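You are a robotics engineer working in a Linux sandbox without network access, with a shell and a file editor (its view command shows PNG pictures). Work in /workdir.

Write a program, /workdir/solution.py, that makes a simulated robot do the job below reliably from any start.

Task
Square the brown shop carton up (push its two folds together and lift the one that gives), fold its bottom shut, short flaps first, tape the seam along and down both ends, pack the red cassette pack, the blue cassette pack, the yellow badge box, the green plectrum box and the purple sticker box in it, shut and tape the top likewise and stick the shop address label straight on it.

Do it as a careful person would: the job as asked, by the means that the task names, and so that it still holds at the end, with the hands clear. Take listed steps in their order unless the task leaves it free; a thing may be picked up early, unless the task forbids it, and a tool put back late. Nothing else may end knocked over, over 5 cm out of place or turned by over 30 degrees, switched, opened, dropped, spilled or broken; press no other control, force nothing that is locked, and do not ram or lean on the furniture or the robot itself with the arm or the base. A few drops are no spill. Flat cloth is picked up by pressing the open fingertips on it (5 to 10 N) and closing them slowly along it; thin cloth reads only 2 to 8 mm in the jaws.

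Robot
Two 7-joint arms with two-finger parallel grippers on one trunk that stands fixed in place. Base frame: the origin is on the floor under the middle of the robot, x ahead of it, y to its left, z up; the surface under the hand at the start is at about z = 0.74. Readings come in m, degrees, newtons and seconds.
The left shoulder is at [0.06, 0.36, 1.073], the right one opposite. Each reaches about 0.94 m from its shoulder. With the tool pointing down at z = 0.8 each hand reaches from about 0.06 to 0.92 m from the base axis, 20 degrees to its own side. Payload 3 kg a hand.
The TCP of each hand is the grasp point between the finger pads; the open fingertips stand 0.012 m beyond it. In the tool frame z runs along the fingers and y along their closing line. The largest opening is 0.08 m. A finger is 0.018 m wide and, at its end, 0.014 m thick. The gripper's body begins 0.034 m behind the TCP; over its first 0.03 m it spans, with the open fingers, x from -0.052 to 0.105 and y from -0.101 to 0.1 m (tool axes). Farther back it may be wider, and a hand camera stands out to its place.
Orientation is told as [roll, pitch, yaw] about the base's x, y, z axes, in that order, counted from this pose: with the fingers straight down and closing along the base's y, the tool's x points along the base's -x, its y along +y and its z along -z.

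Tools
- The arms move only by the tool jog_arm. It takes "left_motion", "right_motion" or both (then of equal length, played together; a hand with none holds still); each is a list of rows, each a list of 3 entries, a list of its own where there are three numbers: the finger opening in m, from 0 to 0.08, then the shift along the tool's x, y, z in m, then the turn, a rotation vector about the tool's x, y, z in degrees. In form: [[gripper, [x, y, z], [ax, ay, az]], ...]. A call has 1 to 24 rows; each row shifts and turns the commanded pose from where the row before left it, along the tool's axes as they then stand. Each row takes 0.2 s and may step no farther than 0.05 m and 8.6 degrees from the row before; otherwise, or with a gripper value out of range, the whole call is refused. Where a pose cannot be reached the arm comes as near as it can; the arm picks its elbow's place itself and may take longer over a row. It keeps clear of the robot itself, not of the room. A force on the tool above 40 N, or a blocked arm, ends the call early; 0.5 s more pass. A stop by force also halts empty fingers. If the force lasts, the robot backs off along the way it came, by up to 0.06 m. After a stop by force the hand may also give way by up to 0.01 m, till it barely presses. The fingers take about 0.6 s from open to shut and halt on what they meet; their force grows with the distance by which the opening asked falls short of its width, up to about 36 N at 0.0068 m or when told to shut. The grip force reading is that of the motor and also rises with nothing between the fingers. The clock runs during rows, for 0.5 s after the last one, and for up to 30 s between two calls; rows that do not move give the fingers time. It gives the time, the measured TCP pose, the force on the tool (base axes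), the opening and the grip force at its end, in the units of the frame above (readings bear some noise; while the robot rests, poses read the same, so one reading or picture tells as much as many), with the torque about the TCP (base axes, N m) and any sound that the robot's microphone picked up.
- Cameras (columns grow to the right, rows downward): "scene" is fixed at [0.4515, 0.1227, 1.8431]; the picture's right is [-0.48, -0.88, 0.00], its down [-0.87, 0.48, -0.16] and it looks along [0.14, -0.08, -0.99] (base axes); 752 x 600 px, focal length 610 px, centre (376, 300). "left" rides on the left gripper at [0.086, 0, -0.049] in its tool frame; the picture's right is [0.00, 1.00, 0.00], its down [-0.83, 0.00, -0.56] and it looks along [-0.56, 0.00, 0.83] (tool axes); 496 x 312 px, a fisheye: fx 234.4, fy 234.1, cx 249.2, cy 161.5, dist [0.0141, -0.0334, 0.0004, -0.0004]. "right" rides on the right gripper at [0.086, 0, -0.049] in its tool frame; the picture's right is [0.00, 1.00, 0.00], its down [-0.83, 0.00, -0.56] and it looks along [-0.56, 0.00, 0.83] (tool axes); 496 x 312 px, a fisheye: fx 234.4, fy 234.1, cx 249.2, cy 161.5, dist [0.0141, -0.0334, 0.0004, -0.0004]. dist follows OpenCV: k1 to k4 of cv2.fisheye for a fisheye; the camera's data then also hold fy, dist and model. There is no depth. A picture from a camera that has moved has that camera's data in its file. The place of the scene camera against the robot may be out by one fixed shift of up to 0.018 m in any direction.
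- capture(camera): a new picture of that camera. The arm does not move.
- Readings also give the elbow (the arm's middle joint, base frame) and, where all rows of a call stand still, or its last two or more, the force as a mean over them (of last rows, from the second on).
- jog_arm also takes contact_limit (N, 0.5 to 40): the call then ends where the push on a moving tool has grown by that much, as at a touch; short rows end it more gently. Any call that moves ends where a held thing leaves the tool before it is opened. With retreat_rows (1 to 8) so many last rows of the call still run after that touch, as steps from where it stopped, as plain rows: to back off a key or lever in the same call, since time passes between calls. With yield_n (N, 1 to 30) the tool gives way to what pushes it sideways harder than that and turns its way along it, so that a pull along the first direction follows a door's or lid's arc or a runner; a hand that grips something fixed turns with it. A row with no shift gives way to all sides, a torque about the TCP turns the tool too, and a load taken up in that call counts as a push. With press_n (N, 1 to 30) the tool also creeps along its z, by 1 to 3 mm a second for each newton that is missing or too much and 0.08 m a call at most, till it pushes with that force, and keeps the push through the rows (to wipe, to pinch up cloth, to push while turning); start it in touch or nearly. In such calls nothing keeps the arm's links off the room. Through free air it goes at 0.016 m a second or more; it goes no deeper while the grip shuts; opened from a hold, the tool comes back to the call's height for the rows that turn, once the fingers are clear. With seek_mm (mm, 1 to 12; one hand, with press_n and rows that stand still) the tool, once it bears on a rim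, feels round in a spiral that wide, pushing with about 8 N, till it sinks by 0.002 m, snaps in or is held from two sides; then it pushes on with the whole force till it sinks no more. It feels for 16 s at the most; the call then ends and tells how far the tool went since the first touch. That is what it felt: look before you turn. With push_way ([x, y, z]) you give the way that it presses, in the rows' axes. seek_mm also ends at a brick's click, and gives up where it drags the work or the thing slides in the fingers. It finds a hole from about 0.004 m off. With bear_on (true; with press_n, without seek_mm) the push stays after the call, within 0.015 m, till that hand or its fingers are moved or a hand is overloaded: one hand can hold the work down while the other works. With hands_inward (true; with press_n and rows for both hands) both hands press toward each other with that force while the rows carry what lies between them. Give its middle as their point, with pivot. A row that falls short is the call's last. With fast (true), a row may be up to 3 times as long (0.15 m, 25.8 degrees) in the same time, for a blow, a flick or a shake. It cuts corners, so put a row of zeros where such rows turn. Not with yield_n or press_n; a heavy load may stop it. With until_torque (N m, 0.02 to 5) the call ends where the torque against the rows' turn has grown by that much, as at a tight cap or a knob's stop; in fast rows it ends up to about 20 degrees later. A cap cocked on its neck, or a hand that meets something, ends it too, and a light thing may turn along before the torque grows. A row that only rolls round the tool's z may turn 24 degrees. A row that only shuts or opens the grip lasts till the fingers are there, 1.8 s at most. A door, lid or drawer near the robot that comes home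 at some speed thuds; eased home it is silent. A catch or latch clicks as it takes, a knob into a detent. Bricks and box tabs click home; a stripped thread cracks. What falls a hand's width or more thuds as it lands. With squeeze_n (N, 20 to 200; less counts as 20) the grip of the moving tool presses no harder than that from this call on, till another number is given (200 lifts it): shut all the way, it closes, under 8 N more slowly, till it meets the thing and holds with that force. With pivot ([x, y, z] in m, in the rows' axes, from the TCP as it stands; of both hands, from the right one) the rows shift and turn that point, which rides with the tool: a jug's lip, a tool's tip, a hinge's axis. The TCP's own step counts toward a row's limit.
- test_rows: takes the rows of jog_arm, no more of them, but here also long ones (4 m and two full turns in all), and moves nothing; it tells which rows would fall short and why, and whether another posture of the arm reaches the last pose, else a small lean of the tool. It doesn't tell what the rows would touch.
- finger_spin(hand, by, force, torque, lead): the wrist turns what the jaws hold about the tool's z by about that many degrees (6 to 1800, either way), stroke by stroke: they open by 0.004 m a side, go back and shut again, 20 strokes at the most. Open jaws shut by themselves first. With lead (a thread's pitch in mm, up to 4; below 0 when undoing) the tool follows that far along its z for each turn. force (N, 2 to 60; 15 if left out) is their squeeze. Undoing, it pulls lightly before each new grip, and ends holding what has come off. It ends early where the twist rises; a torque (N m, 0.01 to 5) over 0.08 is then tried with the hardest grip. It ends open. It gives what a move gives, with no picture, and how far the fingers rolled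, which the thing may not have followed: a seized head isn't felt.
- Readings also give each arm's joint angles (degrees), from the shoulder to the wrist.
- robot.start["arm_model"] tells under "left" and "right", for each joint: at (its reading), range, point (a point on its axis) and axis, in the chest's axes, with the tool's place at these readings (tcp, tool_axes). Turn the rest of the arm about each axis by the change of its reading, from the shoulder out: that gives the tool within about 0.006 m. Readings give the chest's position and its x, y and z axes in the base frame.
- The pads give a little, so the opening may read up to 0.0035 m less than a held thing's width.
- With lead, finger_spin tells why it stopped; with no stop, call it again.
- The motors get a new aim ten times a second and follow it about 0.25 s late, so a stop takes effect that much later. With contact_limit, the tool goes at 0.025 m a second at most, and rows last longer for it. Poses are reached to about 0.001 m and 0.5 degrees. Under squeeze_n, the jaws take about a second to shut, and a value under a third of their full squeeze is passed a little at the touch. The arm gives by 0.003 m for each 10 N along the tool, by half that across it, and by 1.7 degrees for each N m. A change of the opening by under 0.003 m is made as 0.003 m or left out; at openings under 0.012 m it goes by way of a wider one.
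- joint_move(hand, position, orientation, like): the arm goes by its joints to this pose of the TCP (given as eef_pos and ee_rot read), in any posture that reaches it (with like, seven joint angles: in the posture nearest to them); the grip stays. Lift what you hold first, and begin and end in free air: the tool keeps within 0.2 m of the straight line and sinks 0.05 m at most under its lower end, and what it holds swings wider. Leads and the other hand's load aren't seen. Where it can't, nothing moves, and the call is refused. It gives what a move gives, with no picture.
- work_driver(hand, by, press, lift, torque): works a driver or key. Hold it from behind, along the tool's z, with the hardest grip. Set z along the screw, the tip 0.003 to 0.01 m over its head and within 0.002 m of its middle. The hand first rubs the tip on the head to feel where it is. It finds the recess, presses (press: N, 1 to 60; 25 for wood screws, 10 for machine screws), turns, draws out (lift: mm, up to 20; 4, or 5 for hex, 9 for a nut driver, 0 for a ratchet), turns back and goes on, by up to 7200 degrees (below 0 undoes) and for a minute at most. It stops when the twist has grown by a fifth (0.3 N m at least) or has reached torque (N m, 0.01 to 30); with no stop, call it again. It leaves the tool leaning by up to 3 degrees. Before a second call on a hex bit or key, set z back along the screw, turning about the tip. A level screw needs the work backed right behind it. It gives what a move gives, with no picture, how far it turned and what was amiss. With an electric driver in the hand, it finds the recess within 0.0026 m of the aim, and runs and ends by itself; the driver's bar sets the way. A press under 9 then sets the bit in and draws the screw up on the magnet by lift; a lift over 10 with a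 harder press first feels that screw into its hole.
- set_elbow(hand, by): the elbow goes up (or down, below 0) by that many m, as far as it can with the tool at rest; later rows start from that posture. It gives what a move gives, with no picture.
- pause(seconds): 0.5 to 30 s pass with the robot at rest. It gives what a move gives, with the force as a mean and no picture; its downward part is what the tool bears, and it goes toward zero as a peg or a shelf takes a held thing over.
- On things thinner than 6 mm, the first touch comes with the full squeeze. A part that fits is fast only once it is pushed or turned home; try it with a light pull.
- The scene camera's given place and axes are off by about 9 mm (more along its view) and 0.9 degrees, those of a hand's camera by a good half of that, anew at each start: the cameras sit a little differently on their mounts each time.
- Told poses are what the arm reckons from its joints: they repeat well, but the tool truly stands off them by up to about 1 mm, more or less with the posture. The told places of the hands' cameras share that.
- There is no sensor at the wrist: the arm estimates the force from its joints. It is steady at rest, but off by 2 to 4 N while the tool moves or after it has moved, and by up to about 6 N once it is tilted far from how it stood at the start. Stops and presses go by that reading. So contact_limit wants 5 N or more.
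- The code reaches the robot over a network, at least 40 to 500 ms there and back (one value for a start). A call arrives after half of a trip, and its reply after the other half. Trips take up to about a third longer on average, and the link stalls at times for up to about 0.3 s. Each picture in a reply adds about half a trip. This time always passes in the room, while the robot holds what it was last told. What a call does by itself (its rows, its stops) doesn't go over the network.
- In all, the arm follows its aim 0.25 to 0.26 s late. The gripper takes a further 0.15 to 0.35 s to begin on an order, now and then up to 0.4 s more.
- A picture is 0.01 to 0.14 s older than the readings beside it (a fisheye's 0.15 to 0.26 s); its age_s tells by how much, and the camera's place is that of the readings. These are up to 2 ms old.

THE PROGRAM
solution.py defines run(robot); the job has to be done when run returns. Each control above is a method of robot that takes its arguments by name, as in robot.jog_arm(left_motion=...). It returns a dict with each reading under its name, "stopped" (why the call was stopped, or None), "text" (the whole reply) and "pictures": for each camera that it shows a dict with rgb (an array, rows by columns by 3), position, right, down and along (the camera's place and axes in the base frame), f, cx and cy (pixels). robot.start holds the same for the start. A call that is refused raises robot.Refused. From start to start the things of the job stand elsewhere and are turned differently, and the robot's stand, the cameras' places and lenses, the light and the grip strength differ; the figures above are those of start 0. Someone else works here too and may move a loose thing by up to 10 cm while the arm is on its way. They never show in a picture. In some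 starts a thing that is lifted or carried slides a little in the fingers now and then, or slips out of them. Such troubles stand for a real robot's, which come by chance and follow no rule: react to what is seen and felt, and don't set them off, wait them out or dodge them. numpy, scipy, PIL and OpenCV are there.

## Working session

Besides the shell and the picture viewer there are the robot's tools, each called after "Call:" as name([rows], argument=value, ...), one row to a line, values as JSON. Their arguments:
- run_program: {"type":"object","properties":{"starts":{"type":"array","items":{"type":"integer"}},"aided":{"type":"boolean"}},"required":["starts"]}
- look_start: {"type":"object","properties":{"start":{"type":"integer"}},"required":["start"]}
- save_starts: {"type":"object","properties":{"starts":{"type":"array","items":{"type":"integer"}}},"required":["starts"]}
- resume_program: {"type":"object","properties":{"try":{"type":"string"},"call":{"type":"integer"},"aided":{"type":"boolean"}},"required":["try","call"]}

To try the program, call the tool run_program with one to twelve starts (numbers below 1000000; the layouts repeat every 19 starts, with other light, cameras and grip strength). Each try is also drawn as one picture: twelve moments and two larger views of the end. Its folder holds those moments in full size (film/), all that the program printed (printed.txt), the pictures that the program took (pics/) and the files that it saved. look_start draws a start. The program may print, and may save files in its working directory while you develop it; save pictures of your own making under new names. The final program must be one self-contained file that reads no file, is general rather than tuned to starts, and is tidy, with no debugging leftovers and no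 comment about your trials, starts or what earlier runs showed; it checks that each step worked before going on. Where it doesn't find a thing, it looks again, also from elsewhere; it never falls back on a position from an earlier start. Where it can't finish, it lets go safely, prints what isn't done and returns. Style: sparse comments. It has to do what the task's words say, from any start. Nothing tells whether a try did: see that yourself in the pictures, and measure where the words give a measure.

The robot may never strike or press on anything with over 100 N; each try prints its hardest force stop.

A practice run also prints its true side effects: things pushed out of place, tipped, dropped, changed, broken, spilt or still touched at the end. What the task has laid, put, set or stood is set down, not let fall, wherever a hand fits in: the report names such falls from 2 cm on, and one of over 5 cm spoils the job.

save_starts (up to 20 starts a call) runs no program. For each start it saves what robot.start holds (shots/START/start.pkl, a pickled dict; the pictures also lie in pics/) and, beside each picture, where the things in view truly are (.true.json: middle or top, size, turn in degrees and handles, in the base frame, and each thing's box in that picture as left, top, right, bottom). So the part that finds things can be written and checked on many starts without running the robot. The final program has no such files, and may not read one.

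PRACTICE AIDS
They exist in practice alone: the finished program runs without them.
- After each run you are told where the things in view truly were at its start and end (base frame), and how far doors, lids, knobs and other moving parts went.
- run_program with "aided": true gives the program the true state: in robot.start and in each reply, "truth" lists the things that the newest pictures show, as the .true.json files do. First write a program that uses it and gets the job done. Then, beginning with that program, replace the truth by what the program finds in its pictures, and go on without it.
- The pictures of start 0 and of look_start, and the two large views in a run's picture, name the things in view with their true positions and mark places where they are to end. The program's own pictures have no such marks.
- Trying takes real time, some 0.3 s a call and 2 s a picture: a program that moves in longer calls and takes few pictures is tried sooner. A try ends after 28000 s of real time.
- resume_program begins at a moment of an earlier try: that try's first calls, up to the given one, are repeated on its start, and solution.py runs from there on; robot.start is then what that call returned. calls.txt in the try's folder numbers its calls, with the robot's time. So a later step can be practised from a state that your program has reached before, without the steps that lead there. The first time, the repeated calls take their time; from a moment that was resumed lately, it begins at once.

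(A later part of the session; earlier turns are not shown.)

View /workdir/v/a.png

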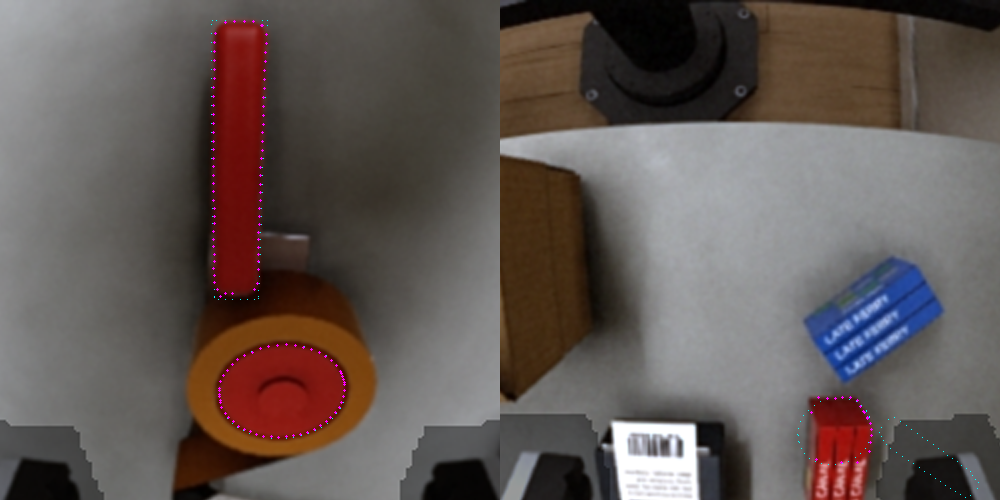

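```bash
cd /workdir; ls; wc -l src/*; cat src/a_geo.py src/b_things.py
```

```text
__pycache__
bot.py
build.py
cfg.py
dbg.py
dbg2.py
dbg3.py
dev.py
dry.py
ed.py
ex.py
fit2.py
fitself.py
kin.py
last.sh
lay.py
layouts.pkl
layouts2.pkl
lib.py
logs.sh
mklay.py
mont.py
orth.py
pics
runs
selfS.pkl
selfcol.pkl
shots
solution.py
src
start0
states
t1.py
teval.py
tsee.py
v
x_job.py
x_probe.py
x_survey.py
  163 src/a_geo.py
  116 src/b_things.py
  365 src/c_see.py
  282 src/d_arm.py
  164 src/e_world.py
  169 src/f_poses.py
  201 src/g_items.py
  260 src/h_carton.py
  155 src/i_flaps.py
  159 src/j_tape.py
   50 src/l_job.py
 2084 total
"""Squares, shuts, tapes, packs and labels the shop carton with two arms and their hand cameras."""
import itertools
import re
from dataclasses import dataclass, field, replace

import cv2
import numpy as np
from scipy.spatial.transform import Rotation

X, Y, Z = np.eye(3)
HANDS = ("left", "right")
SIDE = {"left": -1, "right": 1}
OTHER = {"left": "right", "right": "left"}
TABLE = 0.74
DOWN = np.diag([-1.0, 1.0, -1.0])


class Setback(Exception):
    """A step did not go as planned."""


# ---------------------------------------------------------------- geometry


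def vec(*values):
    return np.array(values, float)


def norm(v):
    return float(np.linalg.norm(v))


def unit(v):
    return np.asarray(v, float) / norm(v)


def cos(deg):
    return np.cos(np.radians(deg))


def sin(deg):
    return np.sin(np.radians(deg))


def wrap(deg, period=360):
    return (deg + period / 2) % period - period / 2


def heading(deg):
    return vec(cos(deg), sin(deg), 0)


def bearing(v):
    return float(np.degrees(np.arctan2(v[1], v[0])))


def cross(a, b):
    return vec(a[1] * b[2] - a[2] * b[1], a[2] * b[0] - a[0] * b[2], a[0] * b[1] - a[1] * b[0])


def turn(axis, deg):
    x, y, z = unit(axis)
    k = np.array([[0, -z, y], [z, 0, -x], [-y, x, 0]])
    return np.eye(3) + sin(deg) * k + (1 - cos(deg)) * k @ k


def rotvec(R):
    return Rotation.from_matrix(R).as_rotvec(degrees=True)


def spun(v):
    return Rotation.from_rotvec(v, degrees=True).as_matrix()


def tool(roll, pitch, yaw):
    return Rotation.from_euler("xyz", [roll, pitch, yaw], degrees=True).as_matrix() @ DOWN


def aim(fingers, camera):
    """Tool axes with z along `fingers` and the hand camera on the side of `camera`."""
    z = unit(fingers)
    y = unit(cross(z, camera))
    return np.column_stack([cross(y, z), y, z])


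def at_height(p, z):
    return vec(p[0], p[1], z)


# Every shape is an array of boxes; a box is its centre and its three half axes.
CORNERS = np.array([(1, *s) for s in itertools.product((-1, 1), repeat=3)], float)
NOTHING = np.zeros((0, 4, 3))


def block(xs, ys, zs):
    spans = np.array([xs, ys, zs], float)
    return np.vstack([spans.mean(1), np.diag(np.abs(spans[:, 1] - spans[:, 0]) / 2)])[None]


def disc(x, y, radius, zs, n=8):
    long, wide = radius * cos(90 / n) ** 0.33, radius * sin(90 / n)
    bar = block((-long, long), (-wide, wide), zs)
    return np.concatenate([placed(bar, vec(x, y, 0), turn(Z, 180 * i / n)) for i in range(n)])


def placed(boxes, p, R):
    out = boxes @ R.T
    out[:, 0] += p
    return out


def corners(boxes):
    return (CORNERS @ boxes).reshape(-1, 3)


def grown(boxes, by):
    out = boxes.copy()
    out[:, 1:] *= 1 + by / np.linalg.norm(boxes[:, 1:], axis=2, keepdims=True)
    return out


def struck(origin, rays, boxes):
    """Which rays meet any of the boxes."""
    inverse = (boxes[:, 1:] / (boxes[:, 1:] ** 2).sum(2, keepdims=True)).astype(np.float32)
    start = inverse @ (origin - boxes[:, 0]).astype(np.float32)[..., None]
    slow = 1 / (inverse @ rays.T.astype(np.float32) + 1e-9)
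    middle, half = -start * slow, np.abs(slow)
    enter, leave = (middle - half).max(1), (middle + half).min(1)
    return ((enter < leave) & (leave > 0)).any(0)


def gap(a, b):
    """The room between two shapes, by separating axes; below 0 where they overlap."""
    if not len(a) or not len(b):
        return np.inf
    a, b = np.repeat(a, len(b), 0), np.tile(b, (len(a), 1, 1))
    mixed = np.cross(a[:, 1:, None], b[:, None, 1:]).reshape(-1, 9, 3)
    axes = np.concatenate([a[:, 1:], b[:, 1:], mixed], 1)
    axes = axes + 1e-12
    axes /= np.linalg.norm(axes, axis=2, keepdims=True)
    apart = np.abs(axes @ (a[:, 0] - b[:, 0])[..., None])[..., 0]
    spans = np.concatenate([a[:, 1:], b[:, 1:]], 1).transpose(0, 2, 1)
    return float((apart - np.abs(axes @ spans).sum(2)).max(1).min())


def hand_shape(p, R, opening):
    w = opening / 2
    parts = [
        block((-0.02, 0.02), (-0.103, 0.103), (-0.11, -0.034)),
        block((-0.052, -0.02), (-0.016, 0.016), (-0.08, -0.045)),
        block((0.02, 0.105), (-0.017, 0.017), (-0.09, -0.053)),
        block((-0.044, 0.044), (-0.044, 0.044), (-0.22, -0.11)),
    ]
    for s in (-1, 1):
        parts.append(block((-0.009, 0.009), (s * w, s * (w + 0.0145)), (-0.008, 0.012)))
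        parts.append(block((-0.011, 0.011), (s * w, s * (w + 0.026)), (-0.034, -0.008)))
    return placed(np.concatenate(parts), p, R)


def limb(a, b, radius, across):
    axes = aim(b - a, across)
    half = norm(b - a) / 2
    return placed(block((-radius, radius), (-radius, radius), (-half, half)), (a + b) / 2, axes)
from a_geo import *
# ---------------------------------------------------------------- the things of the job

ITEMS = {
    "red": ("red cassette pack", (0.109, 0.051, 0.070)),
    "blue": ("blue cassette pack", (0.109, 0.051, 0.070)),
    "yellow": ("yellow badge box", (0.070, 0.046, 0.034)),
    "green": ("green plectrum box", (0.056, 0.040, 0.026)),
    "purple": ("purple sticker box", (0.060, 0.044, 0.030)),
}
CARD = 0.003
FLAP = 0.081
UPRIGHT, LYING, UPTURNED = 0, 1, 2
# The tape gun lies on its side: x runs from the handle to the roller, the origin is under the roll.
GUN_RED = np.concatenate([block((-0.1895, -0.058), (-0.037, -0.015), (0.012, 0.046)),
                          disc(0, 0, 0.0355, (0.0527, 0.0547))])
GUN_BODY = np.concatenate([block((-0.19, -0.056), (-0.039, -0.013), (0, 0.047)),
                           block((-0.056, 0.056), (-0.056, 0.056), (0, 0.058)),
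                           block((0.044, 0.118), (-0.072, -0.024), (0, 0.058))])
GUN_GRIP = vec(-0.07, -0.026, 0.029)
GUN_ROLLER = vec(0.1055, -0.0595, 0.026)
# The label sticks out of its feeder toward -x.
LABEL = block((-0.057, 0.057), (-0.038, 0.038), (0.0747, 0.0753))
FEEDER = block((-0.033, 0.085), (-0.06, 0.06), (0, 0.075))


@dataclass
class Thing:
    """A rigid thing on the table; its pose is x, y and yaw."""
    shape: np.ndarray
    pose: np.ndarray

    @property
    def foot(self):
        return at_height(self.pose, TABLE)

    @property
    def size(self):
        return 2 * np.diag(self.shape[0, 1:])

    def boxes(self, pose=None):
        pose = self.pose if pose is None else pose
        return placed(self.shape, at_height(pose, TABLE), turn(Z, pose[2]))


def brick(size):
    return block((-size[0] / 2, size[0] / 2), (-size[1] / 2, size[1] / 2), (0, size[2]))


@dataclass
class Carton:
    """Its pose is x, y, yaw, the angle of its corners, and how far each flap is folded in.

    Flaps count left, right, back, front, first at the bottom and then at the top; `roll` counts
    quarter turns away from upright.
    """
    pose: np.ndarray
    roll: int = LYING
    sealed: bool = False

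    @property
    def u(self):
        return heading(self.pose[2])

    @property
    def v(self):
        return heading(self.pose[2] + 90)

    @property
    def centre(self):
        return self.middle(self.pose)

    @property
    def flaps(self):
        """The angles of the flaps at the end that is up; writing to them changes the carton."""
        return self.pose[4:8] if self.roll == UPTURNED else self.pose[8:12]

    def moved(self, x, y, yaw):
        return replace(self, pose=np.r_[x, y, yaw, self.pose[3:]])

    def opened(self, angle, slide=0.0):
        """The lying carton with its corners at another angle; the wall on the table slides to the right."""
        shift = (slide + 0.08 * (cos(angle) - cos(self.pose[3]))) * self.u[:2]
        return replace(self, pose=np.r_[self.pose[:2] + shift, self.pose[2], angle, self.pose[4:]])

    def middle(self, pose):
        standing = 0.05 if self.sealed and self.roll == UPRIGHT else 0.128
        return at_height(pose, TABLE + (CARD + 0.08 * sin(pose[3]) if self.roll % 2 else standing))

    def boxes(self, pose=None):
        pose = self.pose if pose is None else pose
        side = vec(cos(pose[3]), -sin(pose[3]), 0)
        ends = vec(-sin(pose[3]), -cos(pose[3]), 0)
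        middles = np.array([-0.11 * X, 0.11 * X, 0.08 * side, -0.08 * side])
        along = np.array([0.08 * side, 0.08 * side, 0.11 * X, 0.11 * X])
        out = np.array([ends, -ends, -Y, Y])
        hinge = vec(0.044, 0.044, 0.048, 0.048)[:, None] * Z
        narrow = vec(0.962, 0.962, 0.973, 0.973)[:, None]
        half = CARD / 2
        parts = [np.stack([middles + half * out, along, hinge, half * out], 1)]
        for end, angles in ((-1, pose[4:8, None]), (1, pose[8:12, None])):
            rise = end * cos(angles) * Z - sin(angles) * out
            face = end * sin(angles) * Z + cos(angles) * out
            centres = middles + end * hinge + FLAP / 2 * rise + half * face
            parts.append(np.stack([centres, narrow * along, FLAP / 2 * rise, half * face], 1))
        axes = turn(Z, pose[2]) @ turn(X, -90 * self.roll)
        return placed(np.concatenate(parts), self.middle(pose), axes)


def flat_carton(x, y, yaw):
    return Carton(np.r_[x, y, yaw, 2.0, np.zeros(8)])


def open_carton(place):
    """Upright on its taped bottom, with the top flaps spread."""
    return Carton(np.r_[place, 90, [90] * 4, -66, -66, -57, -57], UPRIGHT, True)
```

```bash
cd /workdir; cat src/d_arm.py
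```

```text
from c_see import *
# ---------------------------------------------------------------- moving

# Joint angles that pick a posture: fingers down, fingers inward from the side, and holding the gun up.
POSTURES = {
    "down": {"left": (0, -5, 10, 130, 0, 50, 42), "right": (10, -5, 0, 130, 0, 50, 24)},
    "inward": {"left": (-10, -12, 22, 152, 95, 60, 46), "right": (10, -12, -22, 152, 70, 60, 46)},
    "gun": {"right": (20, -42, 3, 164, -146, 37, -34)},
}
LEAST_ELBOW_BEND = 41
SWIVELS = sorted(itertools.product((0, 25, -25, 50, -50), (0, 60, -60)), key=norm)
HOME = {"left": (vec(0.38, 0.32, 1.12), DOWN), "right": (vec(0.38, -0.42, 1.12), DOWN)}


class Arm:
    """Kinematics of one arm; angles in degrees."""

    def __init__(self, start, hand):
        self.hand, model = hand, start["arm_model"][hand]
        chest, origin = np.array(start["chest axes"]).T, np.array(start["chest position"])
        self.zero = np.array(model["at"])
        self.low, self.high = np.array(model["range"], float).T
        self.low[3] = LEAST_ELBOW_BEND
        self.points = np.array(model["point"]) @ chest.T + origin
        self.axes = np.array([unit(a) for a in model["axis"]]) @ chest.T
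        self.tcp, self.tool = chest @ model["tcp"] + origin, chest @ np.array(model["tool_axes"]).T

    def forward(self, q):
        """TCP, tool axes, joint places and joint axes."""
        M, shift, points, axes = np.eye(3), np.zeros(3), np.zeros((7, 3)), np.zeros((7, 3))
        for i, step in enumerate(spun(self.axes * (q - self.zero)[:, None])):
            points[i], axes[i] = M @ self.points[i] + shift, M @ self.axes[i]
            M = M @ step
            shift = points[i] - M @ self.points[i]
        return M @ self.tcp + shift, M @ self.tool, points, axes

    def toward(self, q, p, R):
        """The shortest joint step toward a pose, how far off it is, and the steps that leave the tool still."""
        tcp, axes, points, joints = self.forward(q)
        error = np.r_[p - tcp, 0.3 * np.radians(rotvec(R @ axes.T))]
        J = np.vstack([np.cross(joints, tcp - points).T, 0.3 * joints.T])
        inverse = J.T @ np.linalg.inv(J @ J.T + 1e-4 * np.eye(6))
        return np.degrees(inverse @ error), norm(error), np.eye(7) - inverse @ J

    def solve(self, p, R, like, change=0):
        """Joint angles for a pose, near `like` and off the limits; None if it is out of reach."""
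        q = np.array(POSTURES[like][self.hand] if isinstance(like, str) else like, float) + change
        if isinstance(like, str) and like == "down":
            q[6] = wrap(q[6] - SIDE[self.hand] * bearing(-R[:, 0]) + 45) - 45
        middle, half = (self.high + self.low) / 2, (self.high - self.low) / 2
        for i in range(36):
            step, error, idle = self.toward(q, p, R)
            if error < 5e-4 and i > 16:
                return q
            if i < 16:
                step -= idle @ (1000 * ((q - middle) / half) ** 7 / half)
            q = np.clip(q + step * min(1, 23 / (np.abs(step).max() + 1e-9)), self.low, self.high)
        return None

    def follow(self, poses, q):
        """The joint angles that straight moves through the poses lead to, as far as they are in reach."""
        path = [q]
        for p, R, *_ in poses:
            p0, R0 = self.forward(q)[:2]
            twist = rotvec(R0.T @ R)
            count = int(max(norm(p - p0) / 0.015, norm(twist) / 5)) + 1
            for t in np.r_[np.arange(1, count + 1) / count, 1]:
                step, error, _ = self.toward(q, p0 + (p - p0) * t, R0 @ spun(twist * t))
                q = q + step * min(1, 23 / (np.abs(step).max() + 1e-9))
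            if error > 0.01:
                break
            path.append(q)
        return path

    def posture(self, poses, like, obstacles, beside=NOTHING):
        """The posture for the first pose from which the others are reached best, and how well, up to 1."""
        def ease(q):
            links = self.links(q)
            return min(1, self.slack(q) / 12, gap(links, obstacles) / 0.04, 2 ** (gap(links, beside) / 0.06 - 1.2))

        best = None, -np.inf
        for elbow, wrist in SWIVELS:
            q = self.solve(*poses[0][:2], like, vec(elbow, 0, -elbow, 0, wrist, 0, -wrist))
            if q is None and not elbow and not wrist:
                break
            path = self.follow(poses[1:], q) if q is not None else []
            worst = min(map(ease, path)) if len(path) == len(poses) else -np.inf
            if worst > best[1] + 0.03:
                best = q, worst
            if best[1] > 0.95:
                break
        return best

    def slack(self, q):
        return min(np.min(q - self.low), np.min(self.high - q))

    def links(self, q):
        p, R, points, axes = self.forward(q)
        elbow, wrist, plate = points[3], points[5], points[5] + 0.088 * axes[5]
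        back = axes[4] * np.sign(axes[4] @ (elbow - wrist))
        return np.concatenate([
            limb(points[1], points[2], 0.055, axes[3]),
            limb(elbow - 0.11 * axes[3], elbow + 0.11 * axes[3], 0.055, back),
            limb(wrist + 0.38 * back, wrist - 0.045 * back, 0.048, axes[5]),
            limb(plate + 0.2 * back, plate - 0.04 * back, 0.04, axes[5]),
            limb(p - 0.2 * R[:, 2], p - 0.3 * R[:, 2], 0.045, axes[5]),
        ])

    def shape(self, q, opening):
        return np.concatenate([hand_shape(*self.forward(q)[:2], opening), self.links(q)])


class Rig:
    """The robot, with what it was last told and what it last read."""

    def __init__(self, robot):
        self.robot = robot
        self.reading = robot.start
        self.arms = {h: Arm(robot.start, h) for h in HANDS}
        self.lenses = {h: Lens(robot.start["pictures"][h]) for h in HANDS}
        self.told = {h: self.pose(h) for h in HANDS}
        self.opening = {h: 0.08 for h in HANDS}
        self.sounds = []
        self.wall = 0.55

    def pose(self, hand):
        return np.array(self.reading[hand + "_eef_pos"]), tool(*self.reading[hand + "_ee_rot"])

    def force(self, hand):
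        return np.array(self.reading[hand + "_force"])

    def width(self, hand):
        return self.reading[hand + "_width"]

    def joints(self, hand):
        return np.array(self.reading[hand + "_joint angles"], float)

    def shape(self, hand):
        links = self.arms[hand].links(self.joints(hand))
        return np.concatenate([hand_shape(*self.pose(hand), self.width(hand)), links])

    def sweep(self, hand, poses):
        """The room that an arm will take at these poses."""
        arm = self.arms[hand]
        return np.concatenate([arm.shape(q, self.width(hand)) for q in arm.follow(poses, self.joints(hand))])

    def call(self, control, **arguments):
        try:
            reply = getattr(self.robot, control)(**arguments)
        except self.robot.Refused as refusal:
            raise Setback(f"{control} was refused: {refusal}") from refusal
        if "left_eef_pos" in reply:
            self.reading = {k: reply[k] for k in reply if k.startswith(HANDS)}
        self.sounds += [line for line in reply["text"].splitlines() if "heard" in line]
        return reply

    def heard(self, sound):
        return any(sound in line for line in self.sounds)

    def pause(self, seconds):
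        self.call("pause", seconds=seconds)

    def picture(self, hand, load=NOTHING):
        """A picture and the shape of what of the robot may stand in it."""
        picture = self.call("capture", camera=hand)["pictures"][hand]
        own = hand_shape(*self.pose(hand), self.width(hand))[[0, 4, 5, 6, 7]]
        own = np.concatenate([own, placed(load, *self.pose(hand))])
        return dict(picture), self.lenses[hand], grown(np.concatenate([own, self.shape(OTHER[hand])]), 0.003)

    def go(self, step=0.04, deg=8, dwell=0, left=None, right=None, **options):
        """Straight moves through waypoints (position, axes[, opening]), in rows of the given size.

        With a contact_limit it tells whether the tool touched something; any other stop is a setback.
        """
        ways = {h: [w] if isinstance(w, tuple) else w for h, w in zip(HANDS, (left, right)) if w is not None}
        paths = {h: [(*self.told[h], self.opening[h])] for h in ways}
        for waypoints in zip(*ways.values()):
            legs = [(path, *path[-1], w) for path, w in zip(paths.values(), waypoints)]
            count = max(max(norm(w[0] - p) / step, norm(rotvec(R.T @ w[1])) / deg) for _, p, R, _, w in legs)
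            count = max(1, int(np.ceil(count - 0.02)))
            for path, p, R, opening, w in legs:
                twist, opening = rotvec(R.T @ w[1]), w[2] if len(w) > 2 else opening
                path += [(p + (w[0] - p) * t, R @ spun(twist * t), opening) for t in np.arange(1, count + 1) / count]
        paths = {h: path + path[-1:] * dwell for h, path in paths.items()}
        if "left" in paths:
            self.mind_wall(paths["left"])
        done, total = 0, len(next(iter(paths.values()))) - 1
        while done < total:
            count = int(np.ceil((total - done) / np.ceil((total - done) / 24)))
            stopped = self.play({h: path[done + 1:done + 1 + count] for h, path in paths.items()}, options)
            short = [h for h in paths if self.astray(h)]
            for h in paths if stopped else short:
                self.told[h] = self.pose(h)
            if stopped and "left the" in stopped and all(self.opening[h] for h in paths):
                count = int(re.search(r"\d+", stopped)[0])  # only a flap that slid between open jaws
            elif stopped and "contact_limit" in options and "left the" not in stopped:
                return True
            elif stopped or short:
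                raise Setback(stopped or f"the {short[0]} hand fell short")
            done += count
        return False

    def play(self, rows, options):
        motions = {}
        for h, poses in rows.items():
            motions[h + "_motion"] = [[float(opening), (R0.T @ (p - p0)).tolist(), rotvec(R0.T @ R).tolist()]
                                      for (p0, R0, *_), (p, R, opening) in zip([self.told[h], *poses], poses)]
            self.told[h], self.opening[h] = poses[-1][:2], poses[-1][2]
        return self.call("jog_arm", **motions, **options)["stopped"]

    def mind_wall(self, poses):
        arm = self.arms["left"]
        reaches = [corners(arm.links(q))[:, 1].max() for q in arm.follow(poses[::2], self.joints("left"))]
        if max(reaches) > max(self.wall - 0.005, reaches[0] + 0.005):
            raise Setback("the left arm would touch the wall")

    def astray(self, hand):
        (p, R), (aim_p, aim_R) = self.pose(hand), self.told[hand]
        return norm(p - aim_p) > 0.006 + 0.0007 * norm(self.force(hand)) or norm(rotvec(R.T @ aim_R)) > 8

    def move(self, hand, waypoints, **options):
        return self.go(**{hand: waypoints}, **options)

    def both(self, poses, **options):
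        """Moves both hands through a list of {hand: waypoint}."""
        return self.go(**{h: [pose[h] for pose in poses] for h in HANDS}, **options)

    def shift(self, hand, by, **options):
        p, R = self.told[hand]
        return self.move(hand, (p + by, R), **options)

    def fingers(self, hand, opening, **options):
        self.move(hand, (*self.told[hand], opening), dwell=5, **options)

    def route(self, hand, goal, obstacles, load):
        """A way in joint space that keeps off the obstacles, as short legs."""
        arm, start = self.arms[hand], self.joints(hand)
        obstacles = np.concatenate([obstacles, self.shape(OTHER[hand])])

        def raised(q, by):
            p, R = arm.forward(q)[:2]
            return arm.solve(p + by * Z, R, q)

        def room(q):
            carried = placed(load, *arm.forward(q)[:2])
            return gap(np.concatenate([arm.shape(q, self.opening[hand]), carried]), obstacles)

        home = arm.solve(*HOME[hand], "down")
        wanted = min(0.04, room(start) - 0.005, room(goal) - 0.005)
        best, best_room = None, -np.inf
        for by, via in itertools.product((0, 0.08, 0.16), ([], [home])):
            stops = [start, *([raised(start, by)] if by else []), *via, *([raised(goal, by)] if by else []), goal]
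            stops = [q for q in stops if q is not None]
            way = [a + (b - a) * t for a, b in zip(stops, stops[1:])
                   for t in np.linspace(0, 1, 4 * int(np.abs(b - a).max() / 50 + 1) + 1)[1:]]
            least = min(room(q) for q in way)
            if least > best_room:
                best, best_room = way[3::4], least
            if least > wanted:
                break
        if best_room < min(0, wanted):
            raise Setback(f"no free way for the {hand} arm")
        return best

    def travel(self, hand, pose, like, obstacles, load=NOTHING, then=(), beside=NOTHING):
        """Goes by the joints to a pose in free air, in a posture near `like` that suits the poses to follow."""
        arm = self.arms[hand]
        goal, ease = arm.posture([pose, *then], like, obstacles, beside)
        if ease < 0:
            raise Setback(f"out of the {hand} arm's reach")
        if len(pose) > 2 and pose[2] != self.opening[hand]:
            self.fingers(hand, pose[2])
        if np.abs(goal - self.joints(hand)).max() < 2:
            return self.move(hand, pose[:2])
        way = self.route(hand, goal, obstacles, load)
        for q in way:
            p, R = pose[:2] if q is way[-1] else arm.forward(q)[:2]
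            angles = Rotation.from_matrix(R @ DOWN).as_euler("xyz", degrees=True)
            reply = self.call("joint_move", hand=hand, position=p.tolist(), orientation=angles.tolist(), like=q.tolist())
            self.told[hand] = self.pose(hand) if reply["stopped"] else (p, R)
            if reply["stopped"]:
                raise Setback(reply["stopped"])
```

```bash
cd /workdir; cat src/e_world.py src/f_poses.py
```

```text
from d_arm import *
# ---------------------------------------------------------------- finding the things

# Where the hands look over the table from: x, y, pitch.
LOOKOUTS = {
    "left": [(0.47, 0.2, 20), (0.6, 0.24, 5), (0.58, 0.36, 20), (0.62, 0.04, 15), (0.4, 0.3, 25)],
    "right": [(0.47, -0.28, 20), (0.6, -0.24, 5), (0.58, -0.5, 20), (0.62, -0.12, 15), (0.4, -0.45, 25)],
}
GRID = np.dstack([*np.meshgrid(np.arange(0.15, 1.0, 0.01), np.arange(-0.75, 0.65, 0.01)), np.full((140, 85), TABLE)])


class World:
    """What the robot knows of the table, and the looks that keep it up to date."""

    def __init__(self, robot):
        self.rig = Rig(robot)
        self.edge = 0.2
        self.carton = self.gun = self.label = None
        self.items = {}
        self.bare = np.zeros(GRID.shape[:2], bool)

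    def view(self, hand, load=NOTHING):
        return View(*self.rig.picture(hand, load), self.edge)

    def fixtures(self):
        shapes = [block((self.edge, 1.2), (-1, 1), (0, TABLE)), block((-1, 1.5), (self.rig.wall, 1), (0, 2))]
        if self.label:
            shapes.append(replace(self.label, shape=np.concatenate([FEEDER, LABEL])).boxes())
        return np.concatenate(shapes)

    def obstacles(self, *without):
        things = {"carton": self.carton, "gun": self.gun and replace(self.gun, shape=GUN_BODY), **self.items}
        return np.concatenate([self.fixtures(), *(t.boxes() for name, t in things.items() if t and name not in without)])

    def travel(self, hand, pose, like, **options):
        self.rig.travel(hand, pose, like, self.obstacles(), **options)

    def bring_both(self, poses, like):
        """Takes the hands to the first of some pairs of poses, in postures that suit the rest."""
        rig, ways = self.rig, {h: [pose[h] for pose in poses] for h in HANDS}
        room = {h: gap(hand_shape(*ways[h][0]), rig.shape(OTHER[h])) for h in HANDS}
        first = max(HANDS, key=room.get)
        second = OTHER[first]
        if room[first] < 0.02:
            self.home(second)
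        beside = np.concatenate([hand_shape(*pose[:2], 0) for pose in ways[second]])
        self.travel(first, ways[first][0], like, then=ways[first][1:], beside=beside)
        self.travel(second, ways[second][0], like, then=ways[second][1:], beside=rig.sweep(first, ways[first][1:]))

    def home(self, *hands):
        for hand in hands:
            if norm(self.rig.told[hand][0] - HOME[hand][0]) > 0.01:
                self.travel(hand, HOME[hand], "down")

    def find_flat_carton(self, views):
        sheet, match = find([block((-0.19, 0.19), (-0.129, 0.129), (0, 0.009))], "card", views, range(-170, 0, 20))
        if match > 0.7:
            return flat_carton(*sheet.pose[:2], wrap(sheet.pose[2] + 90, 180) - 90)

    def find_gun(self, views):
        def has_roll(gun):
            ring = gun.foot + np.array([0.047 * heading(a) for a in range(0, 360, 10)])[None] + 0.053 * Z
            return max(v.sample(v.mask("card"), v.project(ring)).mean() for v in views) > 0.5

        gun, match = find([GUN_RED], "gun", views, range(-180, 180, 5), has_roll)
        return gun if match > 0.5 else None

    def find_item(self, colour, views):
        a, b, c = ITEMS[colour][1]
        gun = self.gun.boxes() if self.gun and colour == "red" else []
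        shapes = [brick(size) for size in ((a, b, c), (a, c, b), (max(b, c), min(b, c), a))]
        item, match = find(shapes, colour, views, range(0, 180, 22), lambda t: gap(t.boxes(), gun) > 0)
        return item if match > 0.5 else None

    def find_label(self, views):
        def dark_share(label):
            rim = [(x, y, 0.075) for x in np.linspace(-0.02, 0.075, 8) for y in (-0.05, 0.05)]
            rim += [(0.072, y, 0.075) for y in np.linspace(-0.05, 0.05, 16)]
            points = (label.foot + np.array(rim) @ turn(Z, label.pose[2]).T)[None]
            dark, seen = np.sum([[v.sample(m, v.project(points)).sum() for m in (v.mask("black"), v.clear)] for v in views], 0)
            return dark / max(seen, 16)

        def fed(label):
            return max(label, replace(label, pose=label.pose + (0, 0, 180)), key=dark_share)

        label, match = find([LABEL], "white", views, range(-90, 90, 22), lambda t: dark_share(fed(t)) > 0.35)
        return fed(label) if match > 0.4 else None

    def fit_carton(self, views, guesses, slack):
        """The best of some guesses at the carton, fitted to the views; `slack` is for corners and flaps."""
        def fit(guess, reach):
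            cover = Cover(views, guess.boxes(), "card", reach)
            pose, _ = cover.climb(guess.boxes, guess.pose, np.r_[reach, reach, 300 * reach, slack[0], np.zeros(8)])
            sigma = np.r_[0.01, 0.01, 4, slack]
            pose = cover.scan(guess.boxes, pose, 4 + np.flatnonzero(slack[1:] > 20), range(-90, 91, 15))
            pose, _ = cover.climb(guess.boxes, pose, np.where(np.arange(12) < 3, sigma, sigma * (sigma > 4)), rounds=3)
            pose, _ = snap(guess.boxes, pose, np.where(sigma > 20, pose, np.r_[pose[:3], guess.pose[3:]]), sigma, views, "card")
            return cover.match(guess.boxes(pose)), replace(guess, pose=pose)

        for reach in (0.03, 0.12):
            match, carton = max((fit(guess, reach) for guess in guesses), key=lambda result: result[0])
            if match > 0.85:
                break
        if match < 0.7:
            raise Setback("the carton does not look as it should")
        self.carton = carton
        return match

    def lookout(self, hand, index):
        x, y, pitch = LOOKOUTS[hand][index]
        return vec(x, y, 1.1), tool(0, pitch, 0), 0.08

    def search(self, finder, hands=HANDS):
        """Looks from one lookout after another until the finder finds its thing."""
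        for index, hand in itertools.product(range(len(LOOKOUTS["left"])), hands):
            self.home(OTHER[hand])
            self.travel(hand, self.lookout(hand, index), "down")
            thing = finder([self.view(hand)])
            if thing:
                return thing
        raise Setback("a thing is nowhere in view")

    def over_flat_carton(self):
        """Pictures from above both folds, with the hands turned camera outward."""
        middle = at_height(self.carton.centre, 1.05)
        middle[1] = np.clip(middle[1], -0.3, 0.1)
        self.rig.go(dwell=1, **{h: (middle - 0.15 * SIDE[h] * Y, tool(0, 0, 90 * SIDE[h]), 0.06) for h in HANDS})
        return [self.rig.picture(h) for h in HANDS]

    def survey(self):
        """Finds everything, and how the hand cameras really sit on their mounts."""
        rig, pictures = self.rig, []
        for index in (0, 1):
            rig.go(dwell=1, **{h: self.lookout(h, index) for h in HANDS})
            pictures += [rig.picture(h) for h in HANDS]
        self.edge = table_edge([View(*p, 0.4) for p in pictures[:2]])
        views = [View(*p, self.edge) for p in pictures]
        rig.wall = wall_line(views[0])
        self.carton = self.find_flat_carton(views) or self.search(self.find_flat_carton)
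        pictures += self.over_flat_carton()
        self.calibrate(pictures)
        views = [View(*p, self.edge) for p in pictures]
        self.gun = self.find_gun(views) or self.search(self.find_gun, HANDS[::-1])
        self.label = self.find_label(views) or self.search(self.find_label)
        for colour in ITEMS:
            self.items[colour] = self.find_item(colour, views) or self.search(lambda v: self.find_item(colour, v))
        self.note_bare(views)

    def calibrate(self, pictures):
        """Fits the mounts to the flat carton, which may have been moved since the earlier pictures."""
        views = [View(*p, self.edge) for p in pictures]
        self.carton = self.find_flat_carton(views[-2:]) or self.carton
        shape = self.carton.boxes()
        agreeing = [v for v in views if Cover([v], shape, "card", 0.03).match(shape) > 0.8]
        if len(agreeing) < 4:
            raise Setback("the views of the carton do not agree")
        calibrate([(self.carton, "card", agreeing)], list(self.rig.lenses.values()))

    def note_bare(self, views):
        for view in views:
            plain = view.mask("table") & ~view.mask("white") & ~view.mask("black")
            plain = cv2.erode(plain.astype(np.uint8), np.ones((3, 3)))
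            self.bare |= view.sample(plain, view.project(GRID)) > 0.9
        self.bare &= (GRID[..., 0] > self.edge) & (GRID[..., 1] < self.rig.wall - 0.12)
from e_world import *
# ---------------------------------------------------------------- hand poses at the carton
# u runs along the carton from the left hand to the right one, v away from the robot.

TIP = np.array([(x, y, 0.012) for x in (-0.009, 0.009) for y in (-0.012, 0.012)])
WALL = 0.113
LID = 0.0505


def pair(pose, carton, *args, **options):
    return {h: pose(carton, h, *args, **options) for h in HANDS}


def lifted(pose, by):
    return (pose[0] + by * Z, *pose[1:])


def apart(carton, poses, by):
    return {h: (pose[0] + by * SIDE[h] * carton.u, *pose[1:]) for h, pose in poses.items()}


def tip_at(point, R, into):
    """The pose that puts the foremost corner of the shut fingers at a point."""
    tips = TIP @ R.T
    return point - tips[np.argmax(tips @ into)], R, 0.0


def drag_pose(carton, hand, up=0.0):
    """Fingertips on top of the flat carton."""
    out = SIDE[hand] * carton.u
    return at_height(carton.centre + 0.088 * out, TABLE + 0.0205 + up), aim(-Z, out), 0.05


def fold_pose(carton, hand, angle, overlap=0.0, slide=0.0, up=0.0):
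    """A hand at its fold while the carton opens to `angle` and its left fold slides to the right."""
    u, v = carton.u, carton.v
    slid = slide * (1 - cos(min(angle, 84))) / (1 - cos(84))
    fold = at_height(carton.pose, TABLE + up) + (slid - 0.11 - 0.08 * cos(carton.pose[3])) * u
    if hand == "left":
        lean = np.interp(angle, [45, 80], [0, 32])
        R = turn(v, -lean) @ aim(-Z, -u)
        height = np.interp(angle, [5, 24], [0.0012, 0.003]) + 0.018 * sin(lean)
        return fold + (overlap - 0.003 * sin(angle)) * u + height * Z - R @ vec(-0.009, 0, 0.012), R, 0.03
    R = turn(v, -np.interp(angle, [20, 80], [0, 48])) @ aim(-Z, u)
    fold += (0.22 + 0.16 * cos(angle) - overlap) * u + (0.003 + 0.163 * sin(angle)) * Z
    return fold - R @ vec(-0.009, 0, np.interp(angle, [2, 45, 80], [0.005, 0.003, 0.002])), R, 0.03


def pinch_pose(carton, hand, point, roll, off):
    """Shut fingers against an end wall at `point`, the hand rolled about the carton's length."""
    out = SIDE[hand] * carton.u
    spin = turn(carton.u, -roll)
    p, R, _ = tip_at((WALL + off) * out, aim(0.1 * carton.v - cos(25) * out - sin(25) * Z, Z), -out)
    return point + spin @ p, spin @ R, 0.0


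def shear_pose(carton, hand, angle, off=0.0):
    """Shut fingers by a sharp corner of the upturned carton, as its corners open to `angle`."""
    u, v = SIDE[hand] * carton.u, SIDE[hand] * carton.v
    along, out = cos(angle) * u + sin(angle) * v, sin(angle) * u - cos(angle) * v
    R = aim(0.1 * carton.v - cos(25) * carton.u * SIDE[hand] - sin(25) * Z, Z)
    return tip_at(carton.centre + 0.11 * u + 0.036 * along + (CARD + off) * out, R, -out)


def flip_pose(carton, hand, goal, quarter, t, off=-0.003, up=0.0):
    """The pinched carton at share `t` of a quarter turn (or of none) on its way to `goal`."""
    now = carton.moved(*(carton.pose[:3] + t * (goal - carton.pose[:3])))
    grip = {1: (0, -0.025, 0), 0: (0, 0, 0.02), -1: (0, 0.02, 0.045) if carton.roll % 2 else (0, 0, 0.01)}[quarter]
    hull = np.array([(0, y, z) for y in (-0.083, 0.083) for z in (-0.05 if carton.sealed else -0.128, 0.128)])
    height = -(hull @ turn(X, -90 * (carton.roll + quarter * t)).T)[:, 2].min()
    point = at_height(now.pose, TABLE + height + up) + turn(Z, now.pose[2]) @ turn(X, -90 * quarter * t) @ grip
    return pinch_pose(now, hand, point, {1: -22, 0: 10, -1: 68}[quarter] + 90 * quarter * t, off)


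def straddle_pose(carton, hand, angle, opening=0.08, roll=None, lift=0.0, back=0.0):
    """One finger folds the short flap to `angle`; the other stands outside the near long flap."""
    c, v, out = carton.centre, carton.v, SIDE[hand] * carton.u
    R = aim(-cos(15) * out - sin(15) * Z, Z)
    R = turn(cross(R[:, 0], v), roll or np.interp(angle, [30, 92], [18, 36])) @ R
    face, rise = cos(angle) * out + sin(angle) * Z, cos(angle) * Z - sin(angle) * out
    point = c + 0.11 * out + 0.044 * Z + np.interp(angle, [0, 90], [0.04, 0.022]) * rise
    point += (0.003 + lift - 0.004 * sin(angle) ** 4) * face
    inner = np.sign(R[:, 1] @ v)
    tips = np.array([R @ vec(x, inner * (opening / 2 + y), 0.012) for x in (-0.009, 0.009) for y in (0, 0.0135)])
    p = point - tips[np.argmin(tips @ face)]
    return p - (0.026 + (p + tips.mean(0) - c) @ v) * v + back * out, R, opening


def seam_pose(carton, angle, along, lean, off=0.0, radius=0.066):
    """The left hand's far finger on the far long flap; once the jaws span the seam, they hold both."""
    c, u, v = carton.centre, carton.u, carton.v
    R = aim(lean * u - Z, -u)
    point = c + along * u + 0.08 * v + 0.048 * Z + radius * (cos(angle) * Z - sin(angle) * v)
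    point += (0.003 + off) * (cos(angle) * v + sin(angle) * Z)
    opening = min(0.08, 2 * (point - c) @ v)
    return point - R @ vec(0.009, 0, 0.012) - opening / 2 * v, R, opening


def flap_pose(carton, hand, long, angle, side, off=0.0, up=0.0):
    """Shut fingers on a top flap that leans out by `angle`: inside it (side -1) or outside (+1)."""
    end = SIDE[hand] * carton.u
    out = SIDE[hand] * carton.v if long else end
    hinge = carton.centre + (0.08 * out + 0.048 * Z + 0.025 * end if long else 0.11 * out + 0.044 * Z)
    rise, face = cos(angle) * Z + sin(angle) * out, side * (cos(angle) * out - sin(angle) * Z)
    lean = (0.25 if side > 0 else 0.15) if long else (0.4 if side > 0 else 0.0)
    R = aim(-Z - 0.25 * end - lean * out, end)
    corner = np.sign(R.T @ -face)[:2] * ((0, 0.0145) if long else (0.009, 0))
    point = hinge + (0.08 * rise + 0.018 * R[:, 2] if R[:, 2] @ face > 0 else 0.062 * rise) + 0.0015 * face
    if side > 0:
        off += np.interp(angle, [35, 80], [0, 0.014])
    return point - R @ vec(*corner, 0.012) + up * Z + off * side * out, R, 0.0


def gun_pose(carton, grasp, along, height, lean):
    """The pose that puts the gun's roller at a place on the seam's plane, leaning to the left."""
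    u = carton.u
    axes = aim(carton.v, cos(lean) * Z - sin(lean) * u) @ DOWN
    R = axes @ grasp[1].T
    return carton.centre + along * u + height * Z - axes @ GUN_ROLLER - R @ grasp[0], R, 0.0


def roller_pose(carton, grasp, mark, lean, force=5.5, least=0.004, off=0.0):
    """The gun pressing its roller on the tape's way, allowing for how the arm gives.

    Marks below 0 are metres down the right wall, 0 to 1 is its corner, 1 to 2 the lid,
    2 to 3 the left corner, and above 3 metres down the left wall.
    """
    angle = np.interp(mark, [0, 1, 2, 3], [0, 90, 90, 180])
    face = vec(cos(angle), sin(angle))
    place = vec(np.interp(mark, [1, 2], [0.1095, -0.1095]), 0.0475 + min(mark, 0, 3 - mark)) + (0.015 + off) * face
    stiff = vec(sin(lean + 10.8), -cos(lean + 10.8))
    give = np.outer(stiff, stiff) / 2500 + (np.eye(2) - np.outer(stiff, stiff)) / 450
    force = max(force, least / (face @ give @ face))
    return gun_pose(carton, grasp, *(place - give @ (force * face - (0, 1))), lean)


def look_pose(carton, hand, posture):
    """The hand camera looks at the carton from beyond its end."""
    if posture == "inward":
        return (*pinch_pose(carton, hand, carton.centre + 0.17 * Z, 15, 0.085)[:2], 0.0)
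    out = SIDE[hand] * carton.u
    low = carton.sealed and carton.roll == UPRIGHT
    return at_height(carton.centre + 0.23 * out, 1.0 if low else 1.07), aim(-Z - 0.3 * out, out), 0.08


def work_room(place):
    """The room that the carton and the hands take near the table, from squaring to the last flap."""
    standing = Carton(np.r_[place, 90, np.zeros(8)], UPTURNED)
    lying = replace(standing, roll=LYING).moved(*lying_place(place))
    spread = Carton(np.r_[place, 90, [90] * 4, -125, -125, -110, -110], UPRIGHT, True)
    poses = [flip_pose(lying, h, place, 1, t, off) for h in HANDS for t, off in ((0, 0.03), (0, 0), (1, 0), (1, 0.03))]
    for start, goal in ((standing, lying.pose[:3]), (lying, place)):
        sealed = replace(start, sealed=True)
        poses += [flip_pose(sealed, h, goal, -1, t, off) for h in HANDS for t in (0, 0.5, 1) for off in (0, 0.03)]
    for h in HANDS:
        poses += [straddle_pose(spread, h, a) for a in (-25, 45, 92)]
        poses += [straddle_pose(spread, h, 92, 0.034, 60, back=back) for back in (0, 0.07)]
        poses += [flap_pose(spread, h, long, 80, 1) for long in (0, 1)]
    return np.concatenate([*(hand_shape(*p) for p in poses), standing.boxes(), lying.boxes(), spread.boxes()])


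def lying_place(place):
    return np.r_[place[:2] - 0.03 * heading(place[2] + 90)[:2], place[2]]


def squaring_room(flat, slide):
    poses = [fold_pose(flat, h, angle, -0.008, slide) for h in HANDS for angle in (2, 24, 45, 62, 84)]
    poses.append(fold_pose(flat, "left", 84, -0.02, slide))
    return np.concatenate([*(hand_shape(*p) for p in poses), flat.boxes()])
```

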